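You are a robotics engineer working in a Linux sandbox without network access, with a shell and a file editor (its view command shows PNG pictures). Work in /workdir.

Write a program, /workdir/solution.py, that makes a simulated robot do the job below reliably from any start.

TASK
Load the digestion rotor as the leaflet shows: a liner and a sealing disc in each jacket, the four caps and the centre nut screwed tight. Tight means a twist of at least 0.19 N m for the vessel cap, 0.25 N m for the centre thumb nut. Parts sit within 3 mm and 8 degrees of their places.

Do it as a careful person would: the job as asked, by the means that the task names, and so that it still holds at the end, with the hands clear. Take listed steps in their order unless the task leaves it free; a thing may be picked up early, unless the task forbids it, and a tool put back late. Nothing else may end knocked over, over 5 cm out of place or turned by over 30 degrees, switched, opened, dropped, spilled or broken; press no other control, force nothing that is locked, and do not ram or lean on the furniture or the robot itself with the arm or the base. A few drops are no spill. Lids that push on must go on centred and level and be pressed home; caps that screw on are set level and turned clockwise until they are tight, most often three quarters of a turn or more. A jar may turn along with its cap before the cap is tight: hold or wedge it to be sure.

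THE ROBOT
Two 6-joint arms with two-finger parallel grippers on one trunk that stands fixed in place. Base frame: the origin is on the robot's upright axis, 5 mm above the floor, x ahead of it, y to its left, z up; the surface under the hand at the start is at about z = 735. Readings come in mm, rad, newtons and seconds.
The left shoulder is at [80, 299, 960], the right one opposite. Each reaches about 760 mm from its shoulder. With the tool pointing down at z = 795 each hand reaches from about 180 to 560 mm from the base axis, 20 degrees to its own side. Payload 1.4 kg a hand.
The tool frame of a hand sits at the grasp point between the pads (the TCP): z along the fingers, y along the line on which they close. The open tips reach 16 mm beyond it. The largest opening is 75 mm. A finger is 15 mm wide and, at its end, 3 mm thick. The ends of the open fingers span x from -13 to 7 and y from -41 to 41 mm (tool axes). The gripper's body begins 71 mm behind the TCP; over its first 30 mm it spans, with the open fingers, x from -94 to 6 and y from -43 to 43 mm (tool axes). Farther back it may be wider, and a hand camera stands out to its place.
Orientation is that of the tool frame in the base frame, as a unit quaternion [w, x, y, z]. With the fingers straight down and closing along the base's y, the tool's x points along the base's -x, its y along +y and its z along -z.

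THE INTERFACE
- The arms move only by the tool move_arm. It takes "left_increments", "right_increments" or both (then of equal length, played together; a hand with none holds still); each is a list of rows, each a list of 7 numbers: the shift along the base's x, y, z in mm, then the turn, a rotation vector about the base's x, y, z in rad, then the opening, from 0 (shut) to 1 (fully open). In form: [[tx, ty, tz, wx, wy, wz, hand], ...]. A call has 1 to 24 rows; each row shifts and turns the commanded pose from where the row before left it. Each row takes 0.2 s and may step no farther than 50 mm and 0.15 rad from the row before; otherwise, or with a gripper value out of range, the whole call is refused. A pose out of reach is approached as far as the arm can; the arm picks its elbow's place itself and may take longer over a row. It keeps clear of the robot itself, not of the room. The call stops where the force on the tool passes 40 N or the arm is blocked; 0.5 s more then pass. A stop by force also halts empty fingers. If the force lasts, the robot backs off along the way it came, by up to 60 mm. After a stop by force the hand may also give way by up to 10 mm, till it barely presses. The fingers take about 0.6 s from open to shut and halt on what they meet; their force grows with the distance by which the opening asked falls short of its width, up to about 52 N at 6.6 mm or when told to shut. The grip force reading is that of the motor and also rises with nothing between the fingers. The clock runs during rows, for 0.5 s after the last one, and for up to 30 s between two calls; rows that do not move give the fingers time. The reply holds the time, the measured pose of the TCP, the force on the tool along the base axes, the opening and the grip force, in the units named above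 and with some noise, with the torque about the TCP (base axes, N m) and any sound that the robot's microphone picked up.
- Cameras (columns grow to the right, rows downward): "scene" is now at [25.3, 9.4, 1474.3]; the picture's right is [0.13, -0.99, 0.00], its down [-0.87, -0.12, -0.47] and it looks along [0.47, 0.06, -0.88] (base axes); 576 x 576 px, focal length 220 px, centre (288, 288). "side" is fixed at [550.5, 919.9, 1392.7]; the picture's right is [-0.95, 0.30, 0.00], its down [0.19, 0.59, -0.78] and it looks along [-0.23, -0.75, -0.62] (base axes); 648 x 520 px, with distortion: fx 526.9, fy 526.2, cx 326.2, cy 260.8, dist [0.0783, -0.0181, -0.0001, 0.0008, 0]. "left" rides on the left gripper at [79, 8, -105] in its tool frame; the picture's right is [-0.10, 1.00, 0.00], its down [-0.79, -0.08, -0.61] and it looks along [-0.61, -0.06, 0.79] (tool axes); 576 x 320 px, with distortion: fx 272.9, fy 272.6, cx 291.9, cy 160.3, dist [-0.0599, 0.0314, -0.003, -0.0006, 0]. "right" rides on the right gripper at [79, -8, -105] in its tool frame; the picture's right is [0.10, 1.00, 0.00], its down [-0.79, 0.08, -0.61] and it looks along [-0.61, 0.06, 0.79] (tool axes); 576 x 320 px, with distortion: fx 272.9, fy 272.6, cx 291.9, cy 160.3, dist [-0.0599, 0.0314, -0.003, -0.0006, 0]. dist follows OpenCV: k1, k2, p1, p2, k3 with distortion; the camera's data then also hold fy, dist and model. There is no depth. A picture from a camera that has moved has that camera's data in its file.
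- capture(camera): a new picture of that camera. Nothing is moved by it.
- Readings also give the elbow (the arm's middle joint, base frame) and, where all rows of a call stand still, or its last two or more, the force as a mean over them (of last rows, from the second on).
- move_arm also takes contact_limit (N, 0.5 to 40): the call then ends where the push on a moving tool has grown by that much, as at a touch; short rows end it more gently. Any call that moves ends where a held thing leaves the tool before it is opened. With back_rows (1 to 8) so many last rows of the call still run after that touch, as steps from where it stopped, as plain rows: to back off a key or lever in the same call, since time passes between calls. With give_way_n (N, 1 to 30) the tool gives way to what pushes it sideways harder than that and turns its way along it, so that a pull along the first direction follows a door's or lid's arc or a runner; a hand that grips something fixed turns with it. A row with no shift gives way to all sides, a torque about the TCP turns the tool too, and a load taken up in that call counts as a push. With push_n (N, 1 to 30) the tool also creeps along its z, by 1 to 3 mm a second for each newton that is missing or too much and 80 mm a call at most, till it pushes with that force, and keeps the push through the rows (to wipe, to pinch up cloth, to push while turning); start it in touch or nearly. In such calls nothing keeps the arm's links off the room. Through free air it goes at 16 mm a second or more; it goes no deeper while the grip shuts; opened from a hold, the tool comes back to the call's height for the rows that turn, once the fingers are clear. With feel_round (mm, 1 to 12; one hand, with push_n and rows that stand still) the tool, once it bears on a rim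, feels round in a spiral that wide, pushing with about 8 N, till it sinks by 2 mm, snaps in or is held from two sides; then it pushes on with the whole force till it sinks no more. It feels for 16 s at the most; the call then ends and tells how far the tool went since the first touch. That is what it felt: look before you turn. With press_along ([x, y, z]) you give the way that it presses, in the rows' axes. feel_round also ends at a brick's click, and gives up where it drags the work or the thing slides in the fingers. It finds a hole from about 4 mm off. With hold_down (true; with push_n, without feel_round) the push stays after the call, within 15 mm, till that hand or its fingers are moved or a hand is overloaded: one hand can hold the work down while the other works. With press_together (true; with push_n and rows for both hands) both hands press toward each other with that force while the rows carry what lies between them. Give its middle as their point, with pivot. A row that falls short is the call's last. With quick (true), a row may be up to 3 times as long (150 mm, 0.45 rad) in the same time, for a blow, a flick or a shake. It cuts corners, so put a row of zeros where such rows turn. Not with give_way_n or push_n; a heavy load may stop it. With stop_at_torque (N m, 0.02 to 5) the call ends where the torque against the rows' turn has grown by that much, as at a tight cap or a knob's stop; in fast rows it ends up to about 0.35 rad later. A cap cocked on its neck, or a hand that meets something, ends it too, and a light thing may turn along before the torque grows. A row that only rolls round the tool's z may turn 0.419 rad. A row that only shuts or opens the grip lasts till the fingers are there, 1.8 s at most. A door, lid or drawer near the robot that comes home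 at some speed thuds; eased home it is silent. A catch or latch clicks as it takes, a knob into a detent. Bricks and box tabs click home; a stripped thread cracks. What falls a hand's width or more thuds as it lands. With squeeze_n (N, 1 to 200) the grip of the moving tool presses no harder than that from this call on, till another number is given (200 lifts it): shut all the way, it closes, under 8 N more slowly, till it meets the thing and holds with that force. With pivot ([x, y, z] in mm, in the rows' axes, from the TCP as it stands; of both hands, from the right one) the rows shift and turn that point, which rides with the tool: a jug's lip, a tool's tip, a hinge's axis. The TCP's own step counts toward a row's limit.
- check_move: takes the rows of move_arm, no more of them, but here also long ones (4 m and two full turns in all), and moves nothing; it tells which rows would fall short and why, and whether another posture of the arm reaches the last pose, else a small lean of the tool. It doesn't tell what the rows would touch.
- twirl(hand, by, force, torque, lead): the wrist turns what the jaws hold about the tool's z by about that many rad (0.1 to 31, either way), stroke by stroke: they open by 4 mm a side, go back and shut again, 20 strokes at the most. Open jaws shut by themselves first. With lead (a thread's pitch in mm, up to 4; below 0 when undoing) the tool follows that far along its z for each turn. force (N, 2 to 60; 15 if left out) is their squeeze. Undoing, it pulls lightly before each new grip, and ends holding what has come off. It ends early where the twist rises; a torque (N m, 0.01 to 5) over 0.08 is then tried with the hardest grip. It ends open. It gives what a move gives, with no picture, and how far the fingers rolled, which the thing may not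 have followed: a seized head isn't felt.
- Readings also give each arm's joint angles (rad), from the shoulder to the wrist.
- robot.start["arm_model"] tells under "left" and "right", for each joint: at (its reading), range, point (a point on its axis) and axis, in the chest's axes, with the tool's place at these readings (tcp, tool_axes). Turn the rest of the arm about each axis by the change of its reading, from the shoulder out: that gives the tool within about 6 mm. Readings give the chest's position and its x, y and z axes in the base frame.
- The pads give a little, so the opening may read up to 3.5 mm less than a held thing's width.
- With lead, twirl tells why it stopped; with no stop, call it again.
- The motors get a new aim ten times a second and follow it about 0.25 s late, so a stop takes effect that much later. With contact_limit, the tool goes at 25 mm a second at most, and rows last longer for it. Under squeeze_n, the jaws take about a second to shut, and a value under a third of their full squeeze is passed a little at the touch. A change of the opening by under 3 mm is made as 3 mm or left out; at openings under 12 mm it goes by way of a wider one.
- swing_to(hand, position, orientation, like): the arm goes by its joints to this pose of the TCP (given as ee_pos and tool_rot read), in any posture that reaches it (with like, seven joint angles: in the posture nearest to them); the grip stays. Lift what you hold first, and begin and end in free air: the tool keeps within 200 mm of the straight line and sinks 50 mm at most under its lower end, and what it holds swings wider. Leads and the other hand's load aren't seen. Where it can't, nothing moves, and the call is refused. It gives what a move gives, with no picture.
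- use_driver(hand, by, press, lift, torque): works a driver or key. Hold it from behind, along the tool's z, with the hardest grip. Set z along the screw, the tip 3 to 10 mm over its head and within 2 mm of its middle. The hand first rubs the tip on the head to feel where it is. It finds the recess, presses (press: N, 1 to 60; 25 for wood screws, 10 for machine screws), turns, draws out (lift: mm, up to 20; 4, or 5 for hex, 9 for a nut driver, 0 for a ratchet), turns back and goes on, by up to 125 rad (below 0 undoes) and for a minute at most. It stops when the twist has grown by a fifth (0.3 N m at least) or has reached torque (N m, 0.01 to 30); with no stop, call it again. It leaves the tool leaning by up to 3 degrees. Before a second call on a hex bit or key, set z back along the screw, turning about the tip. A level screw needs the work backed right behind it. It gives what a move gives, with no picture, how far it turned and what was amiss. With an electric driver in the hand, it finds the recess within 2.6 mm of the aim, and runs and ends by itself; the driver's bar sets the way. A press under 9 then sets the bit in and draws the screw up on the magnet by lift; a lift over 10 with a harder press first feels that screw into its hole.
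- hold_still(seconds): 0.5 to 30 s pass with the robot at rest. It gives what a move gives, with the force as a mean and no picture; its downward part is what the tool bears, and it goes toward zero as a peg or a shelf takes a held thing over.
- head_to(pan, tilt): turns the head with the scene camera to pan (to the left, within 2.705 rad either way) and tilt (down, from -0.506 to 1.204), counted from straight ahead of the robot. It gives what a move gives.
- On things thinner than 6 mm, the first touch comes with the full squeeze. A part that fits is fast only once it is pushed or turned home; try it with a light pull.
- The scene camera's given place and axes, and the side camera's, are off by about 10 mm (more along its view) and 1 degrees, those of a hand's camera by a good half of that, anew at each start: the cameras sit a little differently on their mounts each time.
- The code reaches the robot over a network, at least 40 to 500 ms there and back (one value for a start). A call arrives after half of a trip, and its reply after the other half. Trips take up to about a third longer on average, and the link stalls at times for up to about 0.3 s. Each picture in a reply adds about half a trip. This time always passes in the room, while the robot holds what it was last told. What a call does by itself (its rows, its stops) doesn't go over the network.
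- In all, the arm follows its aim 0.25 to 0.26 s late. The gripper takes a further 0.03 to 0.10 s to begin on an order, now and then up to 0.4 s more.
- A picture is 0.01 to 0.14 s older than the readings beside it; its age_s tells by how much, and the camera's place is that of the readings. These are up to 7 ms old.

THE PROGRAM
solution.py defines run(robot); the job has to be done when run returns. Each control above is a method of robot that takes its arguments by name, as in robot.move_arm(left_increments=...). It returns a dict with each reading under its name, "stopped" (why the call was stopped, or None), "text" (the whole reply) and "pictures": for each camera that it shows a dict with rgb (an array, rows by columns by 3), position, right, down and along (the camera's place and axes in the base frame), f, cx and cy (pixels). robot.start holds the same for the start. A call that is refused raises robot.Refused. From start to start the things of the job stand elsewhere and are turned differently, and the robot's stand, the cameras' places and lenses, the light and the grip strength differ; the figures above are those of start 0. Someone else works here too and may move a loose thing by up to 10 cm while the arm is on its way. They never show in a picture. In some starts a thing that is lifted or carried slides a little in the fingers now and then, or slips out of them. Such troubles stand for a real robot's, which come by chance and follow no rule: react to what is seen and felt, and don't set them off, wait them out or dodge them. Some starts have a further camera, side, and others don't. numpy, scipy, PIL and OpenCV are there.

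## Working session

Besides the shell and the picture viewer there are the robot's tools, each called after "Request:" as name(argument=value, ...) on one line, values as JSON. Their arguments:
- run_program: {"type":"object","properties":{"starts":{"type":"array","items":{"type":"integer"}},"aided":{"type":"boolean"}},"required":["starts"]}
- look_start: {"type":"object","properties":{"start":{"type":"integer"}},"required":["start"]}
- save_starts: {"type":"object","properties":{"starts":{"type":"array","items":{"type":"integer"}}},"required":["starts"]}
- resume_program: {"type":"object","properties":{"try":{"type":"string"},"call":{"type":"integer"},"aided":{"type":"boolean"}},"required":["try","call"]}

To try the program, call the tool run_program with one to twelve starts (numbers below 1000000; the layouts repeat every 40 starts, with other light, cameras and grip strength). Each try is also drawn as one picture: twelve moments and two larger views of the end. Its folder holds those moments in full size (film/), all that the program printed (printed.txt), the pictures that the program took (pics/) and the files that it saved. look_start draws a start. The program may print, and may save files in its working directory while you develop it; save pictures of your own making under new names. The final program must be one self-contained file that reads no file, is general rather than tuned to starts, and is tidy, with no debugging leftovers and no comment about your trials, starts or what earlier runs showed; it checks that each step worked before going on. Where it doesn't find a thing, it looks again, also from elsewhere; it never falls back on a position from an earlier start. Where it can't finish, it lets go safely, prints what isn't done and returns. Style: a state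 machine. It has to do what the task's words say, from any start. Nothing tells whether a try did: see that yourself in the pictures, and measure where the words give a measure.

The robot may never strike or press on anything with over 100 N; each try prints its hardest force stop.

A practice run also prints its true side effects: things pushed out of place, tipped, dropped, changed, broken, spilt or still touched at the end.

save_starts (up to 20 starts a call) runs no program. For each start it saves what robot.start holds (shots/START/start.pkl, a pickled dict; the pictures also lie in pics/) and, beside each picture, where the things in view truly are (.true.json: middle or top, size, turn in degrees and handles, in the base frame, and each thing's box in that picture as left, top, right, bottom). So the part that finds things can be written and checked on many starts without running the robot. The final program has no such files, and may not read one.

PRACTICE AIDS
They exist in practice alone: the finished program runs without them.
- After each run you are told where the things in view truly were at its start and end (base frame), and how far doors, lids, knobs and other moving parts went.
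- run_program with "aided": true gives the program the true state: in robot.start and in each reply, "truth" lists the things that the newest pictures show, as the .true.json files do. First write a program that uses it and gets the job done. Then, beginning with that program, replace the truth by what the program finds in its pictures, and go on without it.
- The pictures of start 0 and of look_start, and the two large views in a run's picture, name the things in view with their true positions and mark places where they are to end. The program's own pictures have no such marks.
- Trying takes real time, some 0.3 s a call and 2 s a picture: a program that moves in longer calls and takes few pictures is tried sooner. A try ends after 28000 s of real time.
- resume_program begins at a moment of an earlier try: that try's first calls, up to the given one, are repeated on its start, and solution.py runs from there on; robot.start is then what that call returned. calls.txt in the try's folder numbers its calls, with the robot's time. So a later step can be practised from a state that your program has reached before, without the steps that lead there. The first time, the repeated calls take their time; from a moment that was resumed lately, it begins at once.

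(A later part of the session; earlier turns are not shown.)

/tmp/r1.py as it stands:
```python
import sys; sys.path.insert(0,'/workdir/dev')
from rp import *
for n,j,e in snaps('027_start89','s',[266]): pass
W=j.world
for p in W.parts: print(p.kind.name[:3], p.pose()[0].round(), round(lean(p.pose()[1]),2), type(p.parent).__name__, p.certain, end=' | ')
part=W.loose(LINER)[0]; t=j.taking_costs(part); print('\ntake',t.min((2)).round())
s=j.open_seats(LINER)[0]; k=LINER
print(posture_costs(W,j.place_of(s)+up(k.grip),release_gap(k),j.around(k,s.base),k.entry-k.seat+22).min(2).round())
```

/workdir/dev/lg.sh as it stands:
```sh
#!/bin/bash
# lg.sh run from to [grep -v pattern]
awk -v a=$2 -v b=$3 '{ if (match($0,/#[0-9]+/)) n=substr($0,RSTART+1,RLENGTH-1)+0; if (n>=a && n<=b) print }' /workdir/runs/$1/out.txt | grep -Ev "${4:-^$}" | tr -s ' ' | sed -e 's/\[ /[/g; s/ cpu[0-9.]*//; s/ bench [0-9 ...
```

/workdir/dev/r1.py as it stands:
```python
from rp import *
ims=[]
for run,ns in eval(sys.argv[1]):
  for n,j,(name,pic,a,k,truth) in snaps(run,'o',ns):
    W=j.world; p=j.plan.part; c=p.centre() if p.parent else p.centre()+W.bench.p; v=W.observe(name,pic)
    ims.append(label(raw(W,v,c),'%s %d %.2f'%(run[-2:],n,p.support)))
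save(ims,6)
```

Request:
run_program(starts=[146,37,38,39,44,45,46,47,48,50,51,52], aided=true)

```text
start 146: the program ran to its end; ended at 1380 s after 773 calls; force stops 0; side effects: none; picture: runs/041_start146/film.png
truly, at the start (base frame, mm): pressure jacket middle [273.0, 366.0, 770.0], turned -81.0 degrees; sample liner middle [292.0, 445.0, 766.0], turned 47.0 degrees; sealing disc middle [360.0, 387.0, 739.0], turned -3.0 degrees; pressure jacket middle [579.0, 539.0, 770.0], turned -113.0 degrees; sample liner middle [615.0, 254.0, 766.0], turned -20.0 degrees; sealing disc middle [306.0, 280.0, 739.0], turned 99.0 degrees; pressure jacket middle [397.0, 325.0, 770.0], turned -13.0 degrees; sample liner middle [490.0, 236.0, 766.0], turned 100.0 degrees; sealing disc middle [628.0, 112.0, 739.0], turned -24.0 degrees; pressure jacket middle [615.0, 401.0, 770.0], turned 128.0 degrees; sample liner middle [264.0, 219.0, 766.0], turned 118.0 degrees; sealing disc middle [350.0, 209.0, 739.0], turned 100.0 degrees; rotor shield middle [482.0, -97.0, 742.0], turned -93.0 degrees; vessel cap middle [330.0, -1.0, 749.0], turned -107.0 degrees; vessel cap middle [300.0, -127.0, 749.0], turned 170.0 degrees; vessel cap middle [686.0, -18.0, 749.0], turned 67.0 degrees
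truly, at the end (base frame, mm): pressure jacket middle [517.0, 57.0, 786.0], turned -150.0 degrees; sample liner middle [439.0, 57.0, 800.0], turned -147.0 degrees; sealing disc middle [517.0, 58.0, 836.0], turned -40.0 degrees; pressure jacket middle [439.0, 57.0, 786.0], turned -92.0 degrees; sample liner middle [438.0, 135.0, 800.0], turned -44.0 degrees; sealing disc middle [438.0, 135.0, 836.0], turned 29.0 degrees; pressure jacket middle [438.0, 135.0, 786.0], turned -30.0 degrees; sample liner middle [516.0, 135.0, 800.0], turned 31.0 degrees; sealing disc middle [516.0, 134.0, 836.0], turned 37.0 degrees; pressure jacket middle [516.0, 135.0, 786.0], turned 90.0 degrees; sample liner middle [517.0, 58.0, 800.0], turned 156.0 degrees; sealing disc middle [439.0, 57.0, 836.0], turned 167.0 degrees; rotor shield middle [482.0, -97.0, 742.0], turned -93.0 degrees; vessel cap middle [439.0, 57.0, 843.0], turned -107.0 degrees; vessel cap middle [438.0, 135.0, 843.0], turned -160.0 degrees; vessel cap middle [517.0, 57.0, 843.0], turned 104.0 degrees
t1380 w1644 n773 [4, 4, 4, 4, 0, 0] 4 survey1 search11 choose50 inspec5 approa39 grasp36 carry23 align16 insert16 releas16 check17 recove9 set_do11 screw4

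start 37: the program ran to its end; ended at 2052 s after 1310 calls; force stops 0; side effects: mw cap is still touched; picture: runs/041_start37/film.png
truly, at the start (base frame, mm): pressure jacket middle [314.0, 115.0, 785.0], turned -109.0 degrees; sample liner middle [567.0, 393.0, 781.0], turned 113.0 degrees; sealing disc middle [253.0, -192.0, 754.0], turned -106.0 degrees; pressure jacket middle [288.0, 21.0, 785.0], turned 59.0 degrees; sample liner middle [363.0, 206.0, 781.0], turned -142.0 degrees; sealing disc middle [238.0, 201.0, 754.0], turned 177.0 degrees; pressure jacket middle [241.0, 104.0, 785.0], turned -161.0 degrees; sample liner middle [602.0, 256.0, 781.0], turned -83.0 degrees; sealing disc middle [276.0, -116.0, 754.0], turned -68.0 degrees; pressure jacket middle [363.0, 272.0, 785.0], turned -120.0 degrees; sample liner middle [288.0, 259.0, 781.0], turned -148.0 degrees; sealing disc middle [197.0, -190.0, 754.0], turned 63.0 degrees; rotor shield middle [403.0, -249.0, 757.0], turned 3.0 degrees; vessel cap middle [393.0, -388.0, 764.0], turned 0.0 degrees; vessel cap middle [261.0, -504.0, 764.0], turned -59.0 degrees; vessel cap middle [560.0, -223.0, 764.0], turned 91.0 degrees
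truly, at the end (base frame, mm): pressure jacket middle [384.0, -85.0, 801.0], turned -156.0 degrees; sample liner middle [392.0, -8.0, 815.0], turned 55.0 degrees; sealing disc middle [384.0, -85.0, 851.0], turned -113.0 degrees; pressure jacket middle [461.0, -93.0, 801.0], turned -36.0 degrees; sample liner middle [384.0, -85.0, 815.0], turned -161.0 degrees; sealing disc middle [461.0, -93.0, 851.0], turned 102.0 degrees; pressure jacket middle [469.0, -16.0, 801.0], turned -156.0 degrees; sample liner middle [470.0, -16.0, 815.0], turned -129.0 degrees; sealing disc middle [393.0, -8.0, 851.0], turned -61.0 degrees; pressure jacket middle [392.0, -8.0, 801.0], turned -156.0 degrees; sample liner middle [461.0, -93.0, 815.0], turned -119.0 degrees; sealing disc middle [470.0, -16.0, 851.0], turned 36.0 degrees; rotor shield middle [403.0, -248.0, 757.0], turned 3.0 degrees; vessel cap middle [393.0, -7.0, 883.0], turned 85.0 degrees; vessel cap middle [461.0, -93.0, 858.0], turned 0.0 degrees; vessel cap middle [469.0, -16.0, 858.0], turned 106.0 degrees
t2052 w2484 n1310 [4, 4, 4, 3, 0, 0] 3 survey1 search9 choose45 inspec4 approa37 grasp34 carry30 align76 insert76 releas16 check16 recove8 set_do10 screw3

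start 38: the program ran to its end; ended at 1354 s after 734 calls; force stops 0; side effects: none; picture: runs/041_start38/film.png
truly, at the start (base frame, mm): pressure jacket middle [611.0, 620.0, 777.0], turned -35.0 degrees; sample liner middle [646.0, 418.0, 773.0], turned 8.0 degrees; sealing disc middle [637.0, 519.0, 746.0], turned -151.0 degrees; pressure jacket middle [413.0, 396.0, 777.0], turned 1.0 degrees; sample liner middle [354.0, 370.0, 773.0], turned -151.0 degrees; sealing disc middle [344.0, 468.0, 746.0], turned -176.0 degrees; pressure jacket middle [403.0, 464.0, 777.0], turned 101.0 degrees; sample liner middle [379.0, 733.0, 773.0], turned -61.0 degrees; sealing disc middle [366.0, 285.0, 746.0], turned 74.0 degrees; pressure jacket middle [331.0, 632.0, 777.0], turned 84.0 degrees; sample liner middle [404.0, 573.0, 773.0], turned 146.0 degrees; sealing disc middle [384.0, 0.0, 746.0], turned 57.0 degrees; rotor shield middle [560.0, 5.0, 749.0], turned -94.0 degrees; vessel cap middle [605.0, -149.0, 756.0], turned 100.0 degrees; vessel cap middle [402.0, -116.0, 756.0], turned 49.0 degrees; vessel cap middle [737.0, -186.0, 756.0], turned -161.0 degrees
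truly, at the end (base frame, mm): pressure jacket middle [496.0, 212.0, 793.0], turned -19.0 degrees; sample liner middle [495.0, 212.0, 807.0], turned 18.0 degrees; sealing disc middle [558.0, 304.0, 843.0], turned 5.0 degrees; pressure jacket middle [558.0, 303.0, 793.0], turned 41.0 degrees; sample liner middle [481.0, 289.0, 807.0], turned 158.0 degrees; sealing disc middle [480.0, 289.0, 843.0], turned 128.0 degrees; pressure jacket middle [573.0, 226.0, 793.0], turned 41.0 degrees; sample liner middle [573.0, 226.0, 807.0], turned -137.0 degrees; sealing disc middle [495.0, 212.0, 843.0], turned -118.0 degrees; pressure jacket middle [481.0, 288.0, 793.0], turned -19.0 degrees; sample liner middle [559.0, 304.0, 807.0], turned 53.0 degrees; sealing disc middle [573.0, 226.0, 843.0], turned 140.0 degrees; rotor shield middle [560.0, 5.0, 749.0], turned -94.0 degrees; vessel cap middle [558.0, 303.0, 850.0], turned -177.0 degrees; vessel cap middle [573.0, 226.0, 850.0], turned 88.0 degrees; vessel cap middle [496.0, 212.0, 850.0], turned -72.0 degrees
t1353 w1596 n734 [4, 4, 4, 4, 0, 0] 4 survey1 search11 choose46 inspec6 approa35 grasp33 carry22 recove7 align16 insert16 releas16 check16 set_do10 screw4

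start 39: the program ran to its end; ended at 3194 s after 1374 calls; force stops 0; side effects: mw plug on the floor; mw jacket on the floor; picture: runs/041_start39/film.png
truly, at the start (base frame, mm): pressure jacket middle [469.0, 231.0, 770.0], turned -119.0 degrees; sample liner middle [480.0, 137.0, 766.0], turned 77.0 degrees; sealing disc middle [452.0, 41.0, 739.0], turned -2.0 degrees; pressure jacket middle [633.0, 9.0, 770.0], turned 159.0 degrees; sample liner middle [399.0, 235.0, 766.0], turned 35.0 degrees; sealing disc middle [285.0, 212.0, 739.0], turned -33.0 degrees; pressure jacket middle [343.0, 121.0, 770.0], turned -93.0 degrees; sample liner middle [513.0, 332.0, 766.0], turned -100.0 degrees; sealing disc middle [612.0, -51.0, 739.0], turned -167.0 degrees; pressure jacket middle [632.0, 95.0, 770.0], turned -171.0 degrees; sample liner middle [624.0, -133.0, 766.0], turned 171.0 degrees; sealing disc middle [291.0, -9.0, 739.0], turned 34.0 degrees; rotor shield middle [503.0, -362.0, 742.0], turned -1.0 degrees; vessel cap middle [358.0, -251.0, 749.0], turned -154.0 degrees; vessel cap middle [491.0, -501.0, 749.0], turned 2.0 degrees; vessel cap middle [313.0, -334.0, 749.0], turned 27.0 degrees
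truly, at the end (base frame, mm): pressure jacket middle [422.0, -75.0, 786.0], turned -160.0 degrees; sample liner middle [480.0, 137.0, 766.0], turned 77.0 degrees; sealing disc middle [452.0, 41.0, 739.0], turned -2.0 degrees; pressure jacket middle [498.0, -90.0, 786.0], turned 80.0 degrees; sample liner middle [399.0, 235.0, 766.0], turned 35.0 degrees; sealing disc middle [-140.0, 260.0, -1.0], turned 29.0 degrees; pressure jacket middle [407.0, -151.0, 786.0], turned -101.0 degrees; sample liner middle [513.0, 332.0, 766.0], turned -100.0 degrees; sealing disc middle [612.0, -51.0, 739.0], turned -167.0 degrees; pressure jacket middle [186.0, 307.0, 9.0], turned 155.0 degrees; sample liner middle [624.0, -133.0, 766.0], turned 171.0 degrees; sealing disc middle [291.0, -9.0, 739.0], turned 34.0 degrees; rotor shield middle [503.0, -362.0, 742.0], turned -1.0 degrees; vessel cap middle [358.0, -251.0, 749.0], turned -154.0 degrees; vessel cap middle [491.0, -501.0, 749.0], turned 2.0 degrees; vessel cap middle [313.0, -334.0, 749.0], turned 27.0 degrees
t3194 w2632 n1374 [3, 0, 0, 0, 0, 0] 0 survey1 search9 choose18 inspec4 approa9 grasp6 carry4 align3 insert3 releas3 check3 set_do2 recove1

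start 44: the program ran to its end; ended at 1111 s after 662 calls; force stops 0; side effects: none; picture: runs/041_start44/film.png
truly, at the start (base frame, mm): pressure jacket middle [303.0, 433.0, 784.0], turned 6.0 degrees; sample liner middle [522.0, 442.0, 780.0], turned -99.0 degrees; sealing disc middle [458.0, 168.0, 753.0], turned -117.0 degrees; pressure jacket middle [417.0, 413.0, 784.0], turned 76.0 degrees; sample liner middle [342.0, 265.0, 780.0], turned -74.0 degrees; sealing disc middle [399.0, 226.0, 753.0], turned 78.0 degrees; pressure jacket middle [273.0, 238.0, 784.0], turned -72.0 degrees; sample liner middle [299.0, 333.0, 780.0], turned -150.0 degrees; sealing disc middle [385.0, -189.0, 753.0], turned 31.0 degrees; pressure jacket middle [619.0, 225.0, 784.0], turned -70.0 degrees; sample liner middle [609.0, 63.0, 780.0], turned -89.0 degrees; sealing disc middle [267.0, -294.0, 753.0], turned -2.0 degrees; rotor shield middle [513.0, -255.0, 756.0], turned -173.0 degrees; vessel cap middle [539.0, -409.0, 763.0], turned -165.0 degrees; vessel cap middle [300.0, -162.0, 763.0], turned -166.0 degrees; vessel cap middle [428.0, -457.0, 763.0], turned -91.0 degrees
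truly, at the end (base frame, mm): pressure jacket middle [405.0, -32.0, 800.0], turned -157.0 degrees; sample liner middle [482.0, -42.0, 814.0], turned -180.0 degrees; sealing disc middle [404.0, -33.0, 850.0], turned -139.0 degrees; pressure jacket middle [415.0, 46.0, 800.0], turned 22.0 degrees; sample liner middle [415.0, 46.0, 814.0], turned -138.0 degrees; sealing disc middle [414.0, 46.0, 850.0], turned 23.0 degrees; pressure jacket middle [493.0, 35.0, 800.0], turned -38.0 degrees; sample liner middle [405.0, -33.0, 814.0], turned -180.0 degrees; sealing disc middle [482.0, -42.0, 850.0], turned -46.0 degrees; pressure jacket middle [482.0, -42.0, 800.0], turned -97.0 degrees; sample liner middle [492.0, 35.0, 814.0], turned -127.0 degrees; sealing disc middle [492.0, 36.0, 850.0], turned -17.0 degrees; rotor shield middle [513.0, -255.0, 756.0], turned -173.0 degrees; vessel cap middle [482.0, -42.0, 857.0], turned -164.0 degrees; vessel cap middle [415.0, 46.0, 857.0], turned -136.0 degrees; vessel cap middle [405.0, -32.0, 857.0], turned -54.0 degrees
t1111 w1368 n662 [4, 4, 4, 4, 0, 0] 4 survey1 search11 choose42 inspec5 approa31 grasp30 carry21 align16 insert16 releas16 check16 set_do6 recove9 screw4

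start 45: the program ran to its end; ended at 1919 s after 1302 calls; force stops 0; side effects: mw cap is still touched; picture: runs/041_start45/film.png
truly, at the start (base frame, mm): pressure jacket middle [292.0, 35.0, 786.0], turned 139.0 degrees; sample liner middle [206.0, 245.0, 782.0], turned -140.0 degrees; sealing disc middle [258.0, -149.0, 755.0], turned -46.0 degrees; pressure jacket middle [379.0, 322.0, 786.0], turned 56.0 degrees; sample liner middle [337.0, 389.0, 782.0], turned 25.0 degrees; sealing disc middle [556.0, 119.0, 755.0], turned 21.0 degrees; pressure jacket middle [407.0, 506.0, 786.0], turned 121.0 degrees; sample liner middle [538.0, 268.0, 782.0], turned -74.0 degrees; sealing disc middle [350.0, -201.0, 755.0], turned -87.0 degrees; pressure jacket middle [517.0, 460.0, 786.0], turned -152.0 degrees; sample liner middle [307.0, 281.0, 782.0], turned 19.0 degrees; sealing disc middle [286.0, 136.0, 755.0], turned 47.0 degrees; rotor shield middle [488.0, -180.0, 758.0], turned 28.0 degrees; vessel cap middle [322.0, -273.0, 765.0], turned 95.0 degrees; vessel cap middle [495.0, -382.0, 765.0], turned 81.0 degrees; vessel cap middle [654.0, -9.0, 765.0], turned 155.0 degrees
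truly, at the end (base frame, mm): pressure jacket middle [473.0, 80.0, 802.0], turned -141.0 degrees; sample liner middle [486.0, 3.0, 816.0], turned -177.0 degrees; sealing disc middle [397.0, 68.0, 852.0], turned 27.0 degrees; pressure jacket middle [407.0, -8.0, 802.0], turned -21.0 degrees; sample liner middle [473.0, 80.0, 816.0], turned 22.0 degrees; sealing disc middle [486.0, 3.0, 852.0], turned -110.0 degrees; pressure jacket middle [396.0, 68.0, 802.0], turned 39.0 degrees; sample liner middle [396.0, 68.0, 816.0], turned -115.0 degrees; sealing disc middle [473.0, 80.0, 852.0], turned -72.0 degrees; pressure jacket middle [485.0, 3.0, 802.0], turned 159.0 degrees; sample liner middle [408.0, -9.0, 816.0], turned -28.0 degrees; sealing disc middle [408.0, -9.0, 852.0], turned 19.0 degrees; rotor shield middle [488.0, -180.0, 758.0], turned 28.0 degrees; vessel cap middle [407.0, -8.0, 859.0], turned 124.0 degrees; vessel cap middle [399.0, 66.0, 886.0], turned 40.0 degrees; vessel cap middle [654.0, -9.0, 765.0], turned 155.0 degrees
t1918 w2503 n1302 [4, 4, 4, 1, 0, 0] 1 survey1 search14 choose59 inspec7 approa45 grasp45 carry29 align68 insert68 releas13 check13 recove12 set_do18 drag1 screw1

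start 46: the program ran to its end; ended at 1435 s after 752 calls; force stops 0; side effects: none; picture: runs/041_start46/film.png
truly, at the start (base frame, mm): pressure jacket middle [318.0, 331.0, 773.0], turned -42.0 degrees; sample liner middle [459.0, 244.0, 769.0], turned -148.0 degrees; sealing disc middle [323.0, 172.0, 742.0], turned -5.0 degrees; pressure jacket middle [415.0, 316.0, 773.0], turned 105.0 degrees; sample liner middle [312.0, 417.0, 769.0], turned 177.0 degrees; sealing disc middle [311.0, -37.0, 742.0], turned -32.0 degrees; pressure jacket middle [605.0, 125.0, 773.0], turned 139.0 degrees; sample liner middle [617.0, 209.0, 769.0], turned 118.0 degrees; sealing disc middle [304.0, 269.0, 742.0], turned 101.0 degrees; pressure jacket middle [491.0, 328.0, 773.0], turned -24.0 degrees; sample liner middle [242.0, 152.0, 769.0], turned -177.0 degrees; sealing disc middle [284.0, 27.0, 742.0], turned 62.0 degrees; rotor shield middle [535.0, -362.0, 745.0], turned 85.0 degrees; vessel cap middle [367.0, -312.0, 752.0], turned 35.0 degrees; vessel cap middle [357.0, -560.0, 752.0], turned 83.0 degrees; vessel cap middle [627.0, -88.0, 752.0], turned -63.0 degrees
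truly, at the end (base frame, mm): pressure jacket middle [403.0, -4.0, 789.0], turned -97.0 degrees; sample liner middle [403.0, -3.0, 803.0], turned 179.0 degrees; sealing disc middle [394.0, -81.0, 839.0], turned -36.0 degrees; pressure jacket middle [471.0, -91.0, 789.0], turned -157.0 degrees; sample liner middle [471.0, -91.0, 803.0], turned -50.0 degrees; sealing disc middle [403.0, -3.0, 839.0], turned 63.0 degrees; pressure jacket middle [481.0, -13.0, 789.0], turned 82.0 degrees; sample liner middle [480.0, -13.0, 803.0], turned 66.0 degrees; sealing disc middle [471.0, -90.0, 839.0], turned 91.0 degrees; pressure jacket middle [394.0, -81.0, 789.0], turned -158.0 degrees; sample liner middle [394.0, -81.0, 803.0], turned 142.0 degrees; sealing disc middle [480.0, -13.0, 839.0], turned -11.0 degrees; rotor shield middle [535.0, -362.0, 745.0], turned 85.0 degrees; vessel cap middle [394.0, -81.0, 846.0], turned 73.0 degrees; vessel cap middle [481.0, -13.0, 846.0], turned 135.0 degrees; vessel cap middle [403.0, -4.0, 846.0], turned -100.0 degrees
t1434 w1690 n752 [4, 4, 4, 4, 0, 0] 4 survey1 search13 choose50 inspec5 approa37 grasp36 carry24 recove8 align17 insert16 releas16 check16 set_do12 screw4

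start 47: the program ran to its end; ended at 1705 s after 978 calls; force stops 0; side effects: none; picture: runs/041_start47/film.png
truly, at the start (base frame, mm): pressure jacket middle [576.0, 156.0, 785.0], turned 18.0 degrees; sample liner middle [318.0, 425.0, 781.0], turned -161.0 degrees; sealing disc middle [243.0, 116.0, 754.0], turned -165.0 degrees; pressure jacket middle [272.0, -12.0, 785.0], turned 31.0 degrees; sample liner middle [555.0, 356.0, 781.0], turned -145.0 degrees; sealing disc middle [293.0, 338.0, 754.0], turned 131.0 degrees; pressure jacket middle [408.0, 449.0, 785.0], turned 116.0 degrees; sample liner middle [553.0, 12.0, 781.0], turned -41.0 degrees; sealing disc middle [230.0, -174.0, 754.0], turned 5.0 degrees; pressure jacket middle [227.0, 255.0, 785.0], turned -122.0 degrees; sample liner middle [408.0, 149.0, 781.0], turned -108.0 degrees; sealing disc middle [312.0, 119.0, 754.0], turned -145.0 degrees; rotor shield middle [359.0, -287.0, 757.0], turned 105.0 degrees; vessel cap middle [451.0, -459.0, 764.0], turned -66.0 degrees; vessel cap middle [351.0, -509.0, 764.0], turned 14.0 degrees; vessel cap middle [616.0, -76.0, 764.0], turned 117.0 degrees
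truly, at the end (base frame, mm): pressure jacket middle [462.0, -38.0, 801.0], turned -147.0 degrees; sample liner middle [461.0, -38.0, 815.0], turned 152.0 degrees; sealing disc middle [461.0, -37.0, 851.0], turned -113.0 degrees; pressure jacket middle [380.0, 36.0, 801.0], turned 32.0 degrees; sample liner middle [458.0, 39.0, 815.0], turned 89.0 degrees; sealing disc middle [458.0, 39.0, 851.0], turned 56.0 degrees; pressure jacket middle [458.0, 40.0, 801.0], turned -146.0 degrees; sample liner middle [379.0, 36.0, 815.0], turned -50.0 degrees; sealing disc middle [384.0, -42.0, 851.0], turned -35.0 degrees; pressure jacket middle [383.0, -42.0, 801.0], turned -27.0 degrees; sample liner middle [383.0, -42.0, 815.0], turned -124.0 degrees; sealing disc middle [379.0, 37.0, 851.0], turned -136.0 degrees; rotor shield middle [359.0, -287.0, 757.0], turned 105.0 degrees; vessel cap middle [462.0, -38.0, 858.0], turned 165.0 degrees; vessel cap middle [383.0, -42.0, 858.0], turned 89.0 degrees; vessel cap middle [458.0, 40.0, 858.0], turned 133.0 degrees
t1705 w2227 n978 [4, 4, 4, 4, 0, 0] 4 survey1 search12 choose68 inspec6 approa50 grasp40 carry24 recove9 align24 insert24 releas17 check17 set_do13 drag6 screw4

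start 48: the program ran to its end; ended at 1395 s after 717 calls; force stops 0; side effects: none; picture: runs/041_start48/film.png
truly, at the start (base frame, mm): pressure jacket middle [347.0, 135.0, 779.0], turned -33.0 degrees; sample liner middle [652.0, 400.0, 775.0], turned -144.0 degrees; sealing disc middle [461.0, 112.0, 748.0], turned -130.0 degrees; pressure jacket middle [559.0, 176.0, 779.0], turned -6.0 degrees; sample liner middle [471.0, 354.0, 775.0], turned 22.0 degrees; sealing disc middle [370.0, -38.0, 748.0], turned 49.0 degrees; pressure jacket middle [543.0, 415.0, 779.0], turned 155.0 degrees; sample liner middle [493.0, 209.0, 775.0], turned -97.0 degrees; sealing disc middle [718.0, -20.0, 748.0], turned -170.0 degrees; pressure jacket middle [534.0, 341.0, 779.0], turned 173.0 degrees; sample liner middle [558.0, 94.0, 775.0], turned -169.0 degrees; sealing disc middle [370.0, 226.0, 748.0], turned 177.0 degrees; rotor shield middle [744.0, -241.0, 751.0], turned 21.0 degrees; vessel cap middle [560.0, -341.0, 758.0], turned -49.0 degrees; vessel cap middle [541.0, -552.0, 758.0], turned -128.0 degrees; vessel cap middle [396.0, -335.0, 758.0], turned 160.0 degrees
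truly, at the end (base frame, mm): pressure jacket middle [584.0, -18.0, 795.0], turned -34.0 degrees; sample liner middle [682.0, 516.0, 755.0], turned 125.0 degrees; sealing disc middle [461.0, 112.0, 748.0], turned -130.0 degrees; pressure jacket middle [502.0, -92.0, 795.0], turned 27.0 degrees; sample liner middle [580.0, -95.0, 809.0], turned -97.0 degrees; sealing disc middle [370.0, -38.0, 748.0], turned 49.0 degrees; pressure jacket middle [580.0, -96.0, 795.0], turned -33.0 degrees; sample liner middle [506.0, -14.0, 809.0], turned 6.0 degrees; sealing disc middle [675.0, -98.0, 748.0], turned -175.0 degrees; pressure jacket middle [506.0, -14.0, 795.0], turned 147.0 degrees; sample liner middle [502.0, -93.0, 809.0], turned -76.0 degrees; sealing disc middle [370.0, 226.0, 748.0], turned 177.0 degrees; rotor shield middle [744.0, -241.0, 751.0], turned 21.0 degrees; vessel cap middle [560.0, -341.0, 758.0], turned -49.0 degrees; vessel cap middle [541.0, -552.0, 758.0], turned -128.0 degrees; vessel cap middle [396.0, -335.0, 758.0], turned 160.0 degrees
t1395 w1753 n717 [4, 3, 0, 0, 0, 0] 0 survey1 search16 choose58 drag22 inspec6 approa20 grasp20 carry11 recove6 align7 insert7 releas7 check7 set_do7 finish1 report1

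start 50: the program ran to its end; ended at 1208 s after 566 calls; force stops 0; side effects: none; picture: runs/041_start50/film.png
truly, at the start (base frame, mm): pressure jacket middle [581.0, 488.0, 777.0], turned 159.0 degrees; sample liner middle [633.0, 301.0, 773.0], turned -140.0 degrees; sealing disc middle [235.0, -53.0, 746.0], turned -88.0 degrees; pressure jacket middle [501.0, 395.0, 777.0], turned 123.0 degrees; sample liner middle [620.0, 180.0, 773.0], turned -157.0 degrees; sealing disc middle [256.0, 20.0, 746.0], turned 94.0 degrees; pressure jacket middle [303.0, 396.0, 777.0], turned 122.0 degrees; sample liner middle [430.0, 289.0, 773.0], turned 62.0 degrees; sealing disc middle [263.0, 123.0, 746.0], turned 170.0 degrees; pressure jacket middle [559.0, 48.0, 777.0], turned 65.0 degrees; sample liner middle [442.0, 462.0, 773.0], turned -33.0 degrees; sealing disc middle [218.0, -157.0, 746.0], turned 139.0 degrees; rotor shield middle [364.0, -150.0, 749.0], turned -2.0 degrees; vessel cap middle [239.0, -365.0, 756.0], turned 5.0 degrees; vessel cap middle [505.0, -356.0, 756.0], turned -146.0 degrees; vessel cap middle [569.0, -88.0, 756.0], turned -66.0 degrees
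truly, at the end (base frame, mm): pressure jacket middle [472.0, 75.0, 793.0], turned 137.0 degrees; sample liner middle [454.0, -1.0, 807.0], turned 48.0 degrees; sealing disc middle [378.0, 17.0, 843.0], turned 18.0 degrees; pressure jacket middle [397.0, 92.0, 793.0], turned 77.0 degrees; sample liner middle [378.0, 17.0, 807.0], turned -140.0 degrees; sealing disc middle [455.0, -1.0, 843.0], turned 119.0 degrees; pressure jacket middle [454.0, -1.0, 793.0], turned 77.0 degrees; sample liner middle [396.0, 92.0, 807.0], turned 8.0 degrees; sealing disc middle [396.0, 91.0, 843.0], turned -166.0 degrees; pressure jacket middle [379.0, 16.0, 793.0], turned 137.0 degrees; sample liner middle [473.0, 74.0, 807.0], turned 40.0 degrees; sealing disc middle [473.0, 74.0, 843.0], turned -124.0 degrees; rotor shield middle [364.0, -150.0, 749.0], turned -2.0 degrees; vessel cap middle [454.0, -1.0, 850.0], turned 80.0 degrees; vessel cap middle [397.0, 92.0, 850.0], turned -56.0 degrees; vessel cap middle [472.0, 75.0, 850.0], turned -43.0 degrees
t1207 w1320 n566 [4, 4, 4, 4, 0, 0] 4 survey1 search6 choose33 inspec4 approa27 grasp27 carry19 align16 insert16 releas16 check16 recove4 set_do7 screw4

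start 51: the program ran to its end; ended at 1662 s after 906 calls; force stops 0; side effects: none; picture: runs/041_start51/film.png
truly, at the start (base frame, mm): pressure jacket middle [365.0, 91.0, 787.0], turned -17.0 degrees; sample liner middle [470.0, 210.0, 783.0], turned -67.0 degrees; sealing disc middle [468.0, 146.0, 756.0], turned 36.0 degrees; pressure jacket middle [568.0, 306.0, 787.0], turned 162.0 degrees; sample liner middle [730.0, 55.0, 783.0], turned -112.0 degrees; sealing disc middle [752.0, 197.0, 756.0], turned -103.0 degrees; pressure jacket middle [544.0, 118.0, 787.0], turned 151.0 degrees; sample liner middle [577.0, 403.0, 783.0], turned 6.0 degrees; sealing disc middle [336.0, -169.0, 756.0], turned -173.0 degrees; pressure jacket middle [473.0, 367.0, 787.0], turned 96.0 degrees; sample liner middle [541.0, 235.0, 783.0], turned -9.0 degrees; sealing disc middle [478.0, 280.0, 756.0], turned 24.0 degrees; rotor shield middle [497.0, -234.0, 759.0], turned -111.0 degrees; vessel cap middle [655.0, -285.0, 766.0], turned 48.0 degrees; vessel cap middle [541.0, -523.0, 766.0], turned -177.0 degrees; vessel cap middle [740.0, -210.0, 766.0], turned -18.0 degrees
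truly, at the end (base frame, mm): pressure jacket middle [542.0, 23.0, 803.0], turned -40.0 degrees; sample liner middle [542.0, 23.0, 817.0], turned -102.0 degrees; sealing disc middle [606.0, -68.0, 853.0], turned -45.0 degrees; pressure jacket middle [606.0, -68.0, 803.0], turned -40.0 degrees; sample liner middle [528.0, -54.0, 817.0], turned -147.0 degrees; sealing disc middle [528.0, -54.0, 853.0], turned -127.0 degrees; pressure jacket middle [620.0, 9.0, 803.0], turned 80.0 degrees; sample liner middle [620.0, 9.0, 817.0], turned -14.0 degrees; sealing disc middle [543.0, 24.0, 853.0], turned -35.0 degrees; pressure jacket middle [529.0, -54.0, 803.0], turned 81.0 degrees; sample liner middle [606.0, -67.0, 817.0], turned -54.0 degrees; sealing disc middle [621.0, 8.0, 853.0], turned 78.0 degrees; rotor shield middle [497.0, -234.0, 759.0], turned -111.0 degrees; vessel cap middle [606.0, -68.0, 860.0], turned -123.0 degrees; vessel cap middle [829.0, -291.0, 772.0], turned -96.0 degrees; vessel cap middle [542.0, 23.0, 860.0], turned 27.0 degrees
t1661 w1878 n906 [4, 4, 4, 3, 0, 0] 3 survey1 search21 choose61 inspec7 approa40 grasp39 carry26 align17 insert15 releas15 check15 recove11 set_do14 screw3 finish1 report1

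start 52: the program ran to its end; ended at 2692 s after 1307 calls; force stops 0; side effects: mw plug on the floor; picture: runs/041_start52/film.png
truly, at the start (base frame, mm): pressure jacket middle [350.0, 49.0, 773.0], turned 173.0 degrees; sample liner middle [435.0, 294.0, 769.0], turned -144.0 degrees; sealing disc middle [325.0, 135.0, 742.0], turned 45.0 degrees; pressure jacket middle [337.0, 241.0, 773.0], turned 8.0 degrees; sample liner middle [431.0, 397.0, 769.0], turned 44.0 degrees; sealing disc middle [242.0, 183.0, 742.0], turned 33.0 degrees; pressure jacket middle [304.0, 410.0, 773.0], turned 148.0 degrees; sample liner middle [240.0, 305.0, 769.0], turned 106.0 degrees; sealing disc middle [294.0, -32.0, 742.0], turned 7.0 degrees; pressure jacket middle [435.0, 602.0, 773.0], turned 43.0 degrees; sample liner middle [592.0, 287.0, 769.0], turned 41.0 degrees; sealing disc middle [267.0, 44.0, 742.0], turned 29.0 degrees; rotor shield middle [550.0, -103.0, 745.0], turned -81.0 degrees; vessel cap middle [402.0, -165.0, 752.0], turned 73.0 degrees; vessel cap middle [474.0, -426.0, 752.0], turned -23.0 degrees; vessel cap middle [592.0, -230.0, 752.0], turned 5.0 degrees
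truly, at the end (base frame, mm): pressure jacket middle [449.0, 48.0, 789.0], turned 101.0 degrees; sample liner middle [491.0, 201.0, 756.0], turned -159.0 degrees; sealing disc middle [325.0, 135.0, 742.0], turned 45.0 degrees; pressure jacket middle [526.0, 60.0, 789.0], turned -21.0 degrees; sample liner middle [437.0, 125.0, 803.0], turned -1.0 degrees; sealing disc middle [242.0, 183.0, 742.0], turned 33.0 degrees; pressure jacket middle [513.0, 137.0, 789.0], turned 158.0 degrees; sample liner middle [513.0, 137.0, 803.0], turned 159.0 degrees; sealing disc middle [302.0, -47.0, 742.0], turned 9.0 degrees; pressure jacket middle [437.0, 125.0, 789.0], turned -21.0 degrees; sample liner middle [526.0, 60.0, 803.0], turned 80.0 degrees; sealing disc middle [474.0, 154.0, 6.0], turned 170.0 degrees; rotor shield middle [550.0, -103.0, 745.0], turned -81.0 degrees; vessel cap middle [402.0, -165.0, 752.0], turned 73.0 degrees; vessel cap middle [474.0, -426.0, 752.0], turned -23.0 degrees; vessel cap middle [592.0, -230.0, 752.0], turned 5.0 degrees
t2692 w2518 n1307 [4, 3, 0, 0, 0, 0] 0 survey1 search9 choose35 inspec5 approa18 grasp13 carry9 align7 insert7 releas7 check7 recove3 set_do3 drag8
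```

```bash
cd /workdir && ls -la runs/041_start37/ | grep -v jpg; cat dev/sm.py | head -40; python dev/sm.py '041_start37' | tail -12 | cut -c1-900
```

```text
total 577252
drwxr-xr-x  4 agent agent     20480 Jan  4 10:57 .
drwxr-xr-x 87 agent agent      4096 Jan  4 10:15 ..
-rw-r--r--  1 agent agent     28005 Jan  1  1970 calls.txt
-rw-r--r--  1 agent agent   2534528 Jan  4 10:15 clutter.npy
drwxr-xr-x  2 agent agent      4096 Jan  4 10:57 film
-rw-r--r--  1 agent agent   1085709 Jan  1  1970 film.png
-rw-r--r--  1 agent agent    963245 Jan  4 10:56 moves.pkl
-rw-r--r--  1 agent agent    224239 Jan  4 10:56 out.txt
drwxr-xr-x  2 agent agent     36864 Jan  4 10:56 pics
-rw-r--r--  1 agent agent       155 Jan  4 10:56 printed.txt
-rw-r--r--  1 agent agent 537760176 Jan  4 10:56 snaps.pkl
-rw-r--r--  1 agent agent    133123 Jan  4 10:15 solution.py
import sys,re,glob
for f in sorted(glob.glob('/workdir/runs/%s/out.txt'%sys.argv[1])):
    out=[]; last=None
    for l in open(f):
        w=l.split()
        if l.startswith('=='):
            s=w[4]; k=w[6] if len(w)>6 and w[5] in('sealing','centre') else w[5] if len(w)>5 else ''
            if s=='approach': out.append(' %s%s:'%(k[0].upper(),w[1][1:]))
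            else: out.append({'grasp':'g','carry':'c','align':'a','insert':'i','release':'r','screw':'S','choose':'','check':'','survey':'','report':'','inspect':'','set_down':'[down]','search':' SEARCH'+w[1][1:],'recover':'[REC%s]'%w[1][1:]}.get(s,' '+s))
        elif l.startswith('turned'): last=w
        elif l.startswith(('A move','Not done','Traceback')): out.append(' <%s>'%l.strip()[:90].replace('A move did not go through: ',''))
        elif w[:1]==['FLIPPED']: out.append('(FLIP)')
        elif w[:1]==['FINDHELD']: out.append('(H%s)'%w[1][0])
        elif w[:1]==['SEATED']:
            if last: out.append('(%s)'%last[1]); last=None
            if w[2]!='True' or abs(float(w[5]))>1.7 or float(w[7])>4: out.append('(%s z%s l%s)'%(w[2][0],w[5],w[7]))
    s=''.join(out)
    if len(sys.argv)<3: s=re.sub(r' ([A-Z])\d+:gcair(?= )',r' \1',s)
    s=re.sub(r'stopped in row (\d+) \(\w+ hand\): the held thing left the tool[^>]*',r'DROP\1',s)
    print(f.split('/')[-2],s)
041_start37  SEARCH13 J J J J L L196:g <TESTDROP the held thing liner>[REC202] SEARCH205 L L L D288:gc <TESTDROP the held thing sealing disc>[REC295] SEARCH298 D D323:gc <TESTDROP the held thing sealing disc>[REC334] SEARCH337 D344: <a row fell short>[REC345] D348:g <TESTDROP the held thing sealing disc>[REC356] SEARCH359 D364: SEARCH367 D D389:gcair(T z2.9 l4.8) D D436: D442:g[down] D458:g[down] D C498:gc <TESTDROP the held thing cap>[REC508] SEARCH511 C516:gc <TESTDROP the held thing cap>[REC523] SEARCH526 C531:gcairS C551:gcaiaiaiaiaiaiai[down] C635:gcairS C660:gc <TESTDROP the held thing cap>[REC669] SEARCH672 C677:gcairS C703:gca(HB)ia(HB)ia(HT)iaiaia(HB)iai[down] C773:gcaia(HB)iaia(HB)(HB)iaia(HB)iai[down] C863:gcaiaiaiaiaiaiai[down] C954:gca(HB)iaia(HB)iaiaia(HB)iai[down] C1033:gcaiaiaiaiaia(HB)ia(HB)i[down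] C1114:gcaiaia(HB)ia(HB)iaiaiai[down] C1185:gcaiaiaia(HB)iaia(HB)iai[down]
```

```bash
cd /workdir && W=170 dev/lg.sh 041_start37 551 590; python dev/sm.py '041_start45' | cut -c1-2500 | sed 's/<TESTDROP[^>]*>/DROP/g'
```

```text
 #551 look scene rotor [427.8 -52.9] -1.690 r91 s99 j88 n100
== #551 t1007 w1133 approach cap 6 [425.4 -391.3 743.8] right cost 0.0 tilt 0.40 yaw -0.26 
 #552 move r n16 t1016 p [429.4 -390.1 833.4] e [2.2 1. 1. ] [7 0 -3 -3 -5 2] F [-4 0 3] Tz 0.09 gap 67.8
 #553 look right rotor [427.8 -52.9] -1.691 s91 c97 c100
== #553 t1016 w1138 grasp cap 6 [425.7 -390.7 744. ] right cost 0.0 tilt 0.40 yaw -0.26 
 #554 move r n6 t1019 p [426.4 -390.8 790.5] e [-0.7 0.7 0.8] [1 -4 2 3 2 4] F [1 -1 1] Tz 0.01 gap 67.8
 #555 look right rotor [427.8 -52.9] -1.691 s90 c99 c100
 #556 move r n2 t1022 p [426.5 -390.7 790.6] e [-0.5 0.7 0.9] [2 -5 4 -1 0 4] F [0 0 -1] Tz 0.02 gap 47.5
 #557 move r n6 t1024 p [426.9 -390.6 828.3] e [0.1 -0.1 -2.8] [-1 6 5 -12 0 -1] F [0 1 -4] Tz -0.03 gap 47.5
== #557 t1024 w1143 carry cap 6 [425.3 -391. 781.2] right cost 0.0 tilt 0.40 yaw -0.26 
 #558 move r n19 t1028 p [465.4 -9.8 924.6] e [-0.9 1.4 -3. ] [4 6 0 -1 -2 0] F [-5 -4 -1] Tz 0.09 gap 47.5
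== #558 t1028 w1149 align cap 6 [470.1 -17.7 878. ] right cost 0.0 tilt 0.40 yaw 0.39 
 #559 look right rotor [427.4 -52.6] -1.684 r85 j86 c95
 held [-0.7 0.1 0.2] lean 0.3 sup 0.96
 truth [471.0, -15.0, 899.0] [-0.5 2.6 1.4] yaw 60.0 -26.5 tilt 180
 REL cap 1.2 -0.1 0.2 0.4
 #560 move r n4 t1031 p [462.4 -9.6 908.6] e [-2. 0.6 -0.6] [2 -1 4 2 2 -6] F [-5 -4 0] Tz 0.1 gap 47.5
 #561 move r n1 t1032 p [465. -8.7 911. ] e [0.9 0.5 1.7] [-1 -2 -2 -2 0 -5] F [-8 -6 -4] Tz 0.03 gap 47.5
 #562 look right rotor [427.7 -53. ] -1.687 r83 j97 j89 c94
 held [-0.7 0. 0.2] lean 0.4 sup 0.95
 truth [470.0, -14.0, 885.0] [-1.1 3.1 1.7] yaw 60.0 -26.1 tilt 180
 REL cap 1.0 -0.0 0.5 0.4
 #563 move r n1 t1034 p [466. -11.1 910.2] e [0.7 0.3 0.3] [-1 -2 3 -6 2 -2] F [0 0 0] Tz -0.03 gap 47.5
 #564 look right rotor [428.3 -53.6] -1.692 r81 j96 j78 c95
 held [-0.6 0. 0.3] lean 0.6 sup 0.96
 truth [470.0, -14.0, 884.0] [-1.6 4.6 1.8] yaw 60.0 -26.1 tilt 180
 REL cap 1.5 0.5 0.6 0.4
== #564 t1034 w1157 insert cap 6 [471.8 -18.5 863.2] right cost 0.0 tilt 0.40 yaw 0.39 
 #565 move r n7 t1037 p [467.5 -9.8 905. ] e [1.4 2.2 11.1] [1 -11 -22 17 2 2] F [4 4 8] Tz -0.06 gap 47.5
 #566 move r n3 t1038 p [464.3 -11.3 913.8] e [-3.1 -1.4 -1.3] [2 0 2 12 -1 0] F [0 0 -4] Tz -0.03 gap 47.5
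== #566 t1038 w1164 align cap 6 [470.2 -19.1 866.1] right cost 0.0 tilt 0.40 yaw 0.39 
 #567 look right rotor [428.1 -53.2] -1.692 r89 j97 j91 c98
 held [-0.5 0. 0.3] lean 0.3 sup 0.98
 truth [468.0, -16.0, 886.0] [-2. 3.1 1.4] yaw 61.0 -25.6 tilt 178
 REL cap -0.7 -0.9 0.2 0.4
 #568 move r n1 t1040 p [467.6 -10.6 912.2] e [1.5 1.1 1.1] [0 -1 -1 -7 2 3] F [0 0 0] Tz 0.0 gap 47.5
 #569 move r n1 t1041 p [465.8 -12.8 911.1] e [-0.2 -0.9 0.3] [0 -1 1 2 -4 3] F [2 2 0] Tz 0.03 gap 47.5
 #570 look right rotor [428.3 -53.4] -1.692 r81 j97 j92 c96
 held [-0.5 0. 0.3] lean 0.4 sup 0.96
 truth [470.0, -16.0, 884.0] [-1.2 4.1 1.5] yaw 61.0 -25.3 tilt 178
 REL cap 0.4 -0.4 0.3 0.4
== #570 t1041 w1169 insert cap 6 [471.3 -20.3 863.5] right cost 0.0 tilt 0.40 yaw 0.39 
 #571 move r n7 t1044 p [467.7 -11.5 904.8] e [1.7 0.3 10.8] [-1 -8 -28 26 -2 1] F [2 2 8] Tz -0.02 gap 47.5
 #572 move r n3 t1045 p [467.4 -10.9 916. ] e [-0.3 0.6 0.9] [1 2 -8 7 0 0] F [-2 -1 -3] Tz -0.02 gap 47.5
== #572 t1045 w1175 align cap 6 [473.6 -18.5 868.2] right cost 0.0 tilt 0.40 yaw 0.39 
 #573 look right rotor [428. -53.3] -1.698 r84 j95 c97
 held [-0.5 -0. 0.3] lean 0.5 sup 0.97
 truth [472.0, -15.0, 889.0] [-1.2 3.8 2.1] yaw 61.0 -25.3 tilt 179
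 REL cap 0.2 -0.9 0.8 0.4
 #574 move r n2 t1047 p [467.6 -12. 910.8] e [1.4 1.6 -0.1] [2 2 -1 -8 -3 0] F [4 3 0] Tz -0.03 gap 47.5
 #575 move r n1 t1048 p [465.1 -13.2 909.5] e [-1.1 0.5 -1.2] [2 2 0 2 -1 -2] F [-4 -2 -1] Tz -0.01 gap 47.5
 #576 look right rotor [428.2 -53.7] -1.696 r83 j96 j94 c93
 held [-0.5 -0. 0.3] lean 0.3 sup 0.94
 truth [469.0, -17.0, 883.0] [-1.8 4.5 1.8] yaw 61.0 -25.2 tilt 178
 REL cap -0.1 -0.3 0.6 0.4
 #577 move r n1 t1050 p [466.1 -14.9 909.3] e [-0.2 -1. -1.1] [-1 2 -1 4 -1 -1] F [-4 -1 -2] Tz -0.09 gap 47.5
 #578 move r n1 t1051 p [466.7 -14.4 910.7] e [0.4 -0.7 -0.3] [0 3 -4 5 -5 1] F [-4 -3 -3] Tz 0.01 gap 47.5
 #579 look right rotor [428.1 -53.2] -1.693 r85 j94 j89 c97
 held [-0.5 -0. 0.3] lean 0.4 sup 0.98
 truth [471.0, -18.0, 884.0] [-1.2 3.9 2.1] yaw 61.0 -25.3 tilt 179
 REL cap 0.3 -0.5 0.9 0.4
 #580 move r n1 t1053 p [466.2 -12.4 909.9] e [0.1 0.8 -1.1] [2 1 3 -7 -1 3] F [-4 -3 -2] Tz -0.02 gap 47.5
 #581 look right rotor [428.3 -53.3] -1.695 r87 j96 j90 c97
 held [-0.6 0. 0.3] lean 0.3 sup 0.97
 truth [472.0, -18.0, 883.0] [-1.4 3.6 1.6] yaw 61.0 -25.2 tilt 179
 REL cap 0.3 -1.0 0.4 0.4
 #582 move r n1 t1055 p [466.6 -13.9 912.1] e [0.8 -1.2 1. ] [-2 1 -7 7 -2 2] F [-6 -3 -2] Tz -0.04 gap 47.5
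 #583 move r n1 t1056 p [465.8 -12.1 909. ] e [0.5 -0.2 -1.6] [1 0 8 -10 -4 2] F [8 5 2] Tz 0.06 gap 47.5
== #583 t1056 w1190 insert cap 6 [472.9 -21. 862.1] right cost 0.0 tilt 0.40 yaw 0.39 
 #584 move r n7 t1058 p [467.8 -11.5 905.3] e [2.4 0.5 11.4] [-3 -9 -27 23 3 2] F [5 4 9] Tz -0.06 gap 47.5
 #585 move r n3 t1060 p [467.8 -13.1 917.6] e [0.1 -1.5 2.4] [-2 1 -13 17 -1 1] F [0 1 -3] Tz -0.04 gap 47.3
== #585 t1060 w1195 align cap 6 [474.6 -21.7 869.9] right cost 0.0 tilt 0.40 yaw 0.39 
 #586 look right rotor [428.9 -54.1] -1.702 r86 j91 c96
 held [-0.5 -0. 0.2] lean 0.3 sup 0.97
 truth [472.0, -17.0, 890.0] [-2.2 4.6 1.5] yaw 61.0 -25.1 tilt 179
 REL cap 0.1 -1.1 0.3 0.4
 #587 move r n1 t1062 p [469.2 -9.4 913.8] e [1.8 0.5 3.9] [-2 -6 -2 -4 3 1] F [-7 -5 -1] Tz -0.02 gap 47.3
 #588 move r n1 t1063 p [468.2 -9.7 912.5] e [0.9 0.5 2.6] [-1 -4 -2 -2 2 3] F [-6 -4 0] Tz 0.0 gap 47.3
 #589 move r n1 t1064 p [468.7 -11.1 908.4] e [1.3 -0.9 -1.6] [-4 5 -3 0 4 -1] F [-9 -7 -3] Tz -0.06 gap 47.3
 #590 look right rotor [427.9 -52.9] -1.691 r87 j98 j95 c93
 held [-0.6 -0. 0.2] lean 0.3 sup 0.94
 truth [473.0, -15.0, 882.0] [-1.2 3.5 1.3] yaw 60.0 -26.2 tilt 179
 REL cap 0.0 -0.4 0.1 0.4
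041_start45  SEARCH15 J J J70:gc DROP[REC77] SEARCH80 J87:gc DROP[REC95] SEARCH98(FLIP) J103:g[down] J J147:g[down] J165:gc <DROP5>[REC173] SEARCH176 J181:g[down] J L232:g DROP[REC239] SEARCH242 L L270:gc DROP[REC278] SEARCH281 L286:g[down] L L320:g L332:g[down] L347:g[down] L L384:g <there is nothing between the fingers>[REC393] L396:g[down] L D435:g DROP[REC444] SEARCH447 D453:g DROP[REC459] SEARCH462 SEARCH469 D D494:gc DROP[REC502] SEARCH505 D D534:gc DROP[REC546] SEARCH549 D557:g[down] D572:g[down] D586:g[down] D drag D643:g[down] SEARCH661 D C693:gcairS C716:gc DROP[REC723] SEARCH726 C731:gcaiaiaiaiaiaiai[down] C806:gc DROP[REC814] SEARCH817 C822:gcaiaiaiaiaiaiai[down] C892:gcaiaiaiaiaiaiai[down] C958:gcaiaiaiaiaiaiai[down] C1029:gcaiaiaiaiaiaiai[down] C1101:gcaiaiaiaiaiaiai[down] C1180:gcaiaiaiaiaiaiai[down] C1251:gcaiaiaiaiaiai
```

```bash
cd /workdir && grep -A1 "look" runs/041_start44/out.txt | grep -B0 "truth" | tail -4; cd dev; python r1.py "[('041_start37',[553,555,637,705,775,865]),('041_start45',[718,733,808,824,894,960])]"
```

```text
--
      truth [539.0, -409.0, 763.0] [ 7.  12.3 -3.4] yaw -165.0 -24.5 tilt 0
--
      truth [482.0, -42.0, 857.0] [-0.2  9.4 -4.2] yaw -164.0 -23.7 tilt 0
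```

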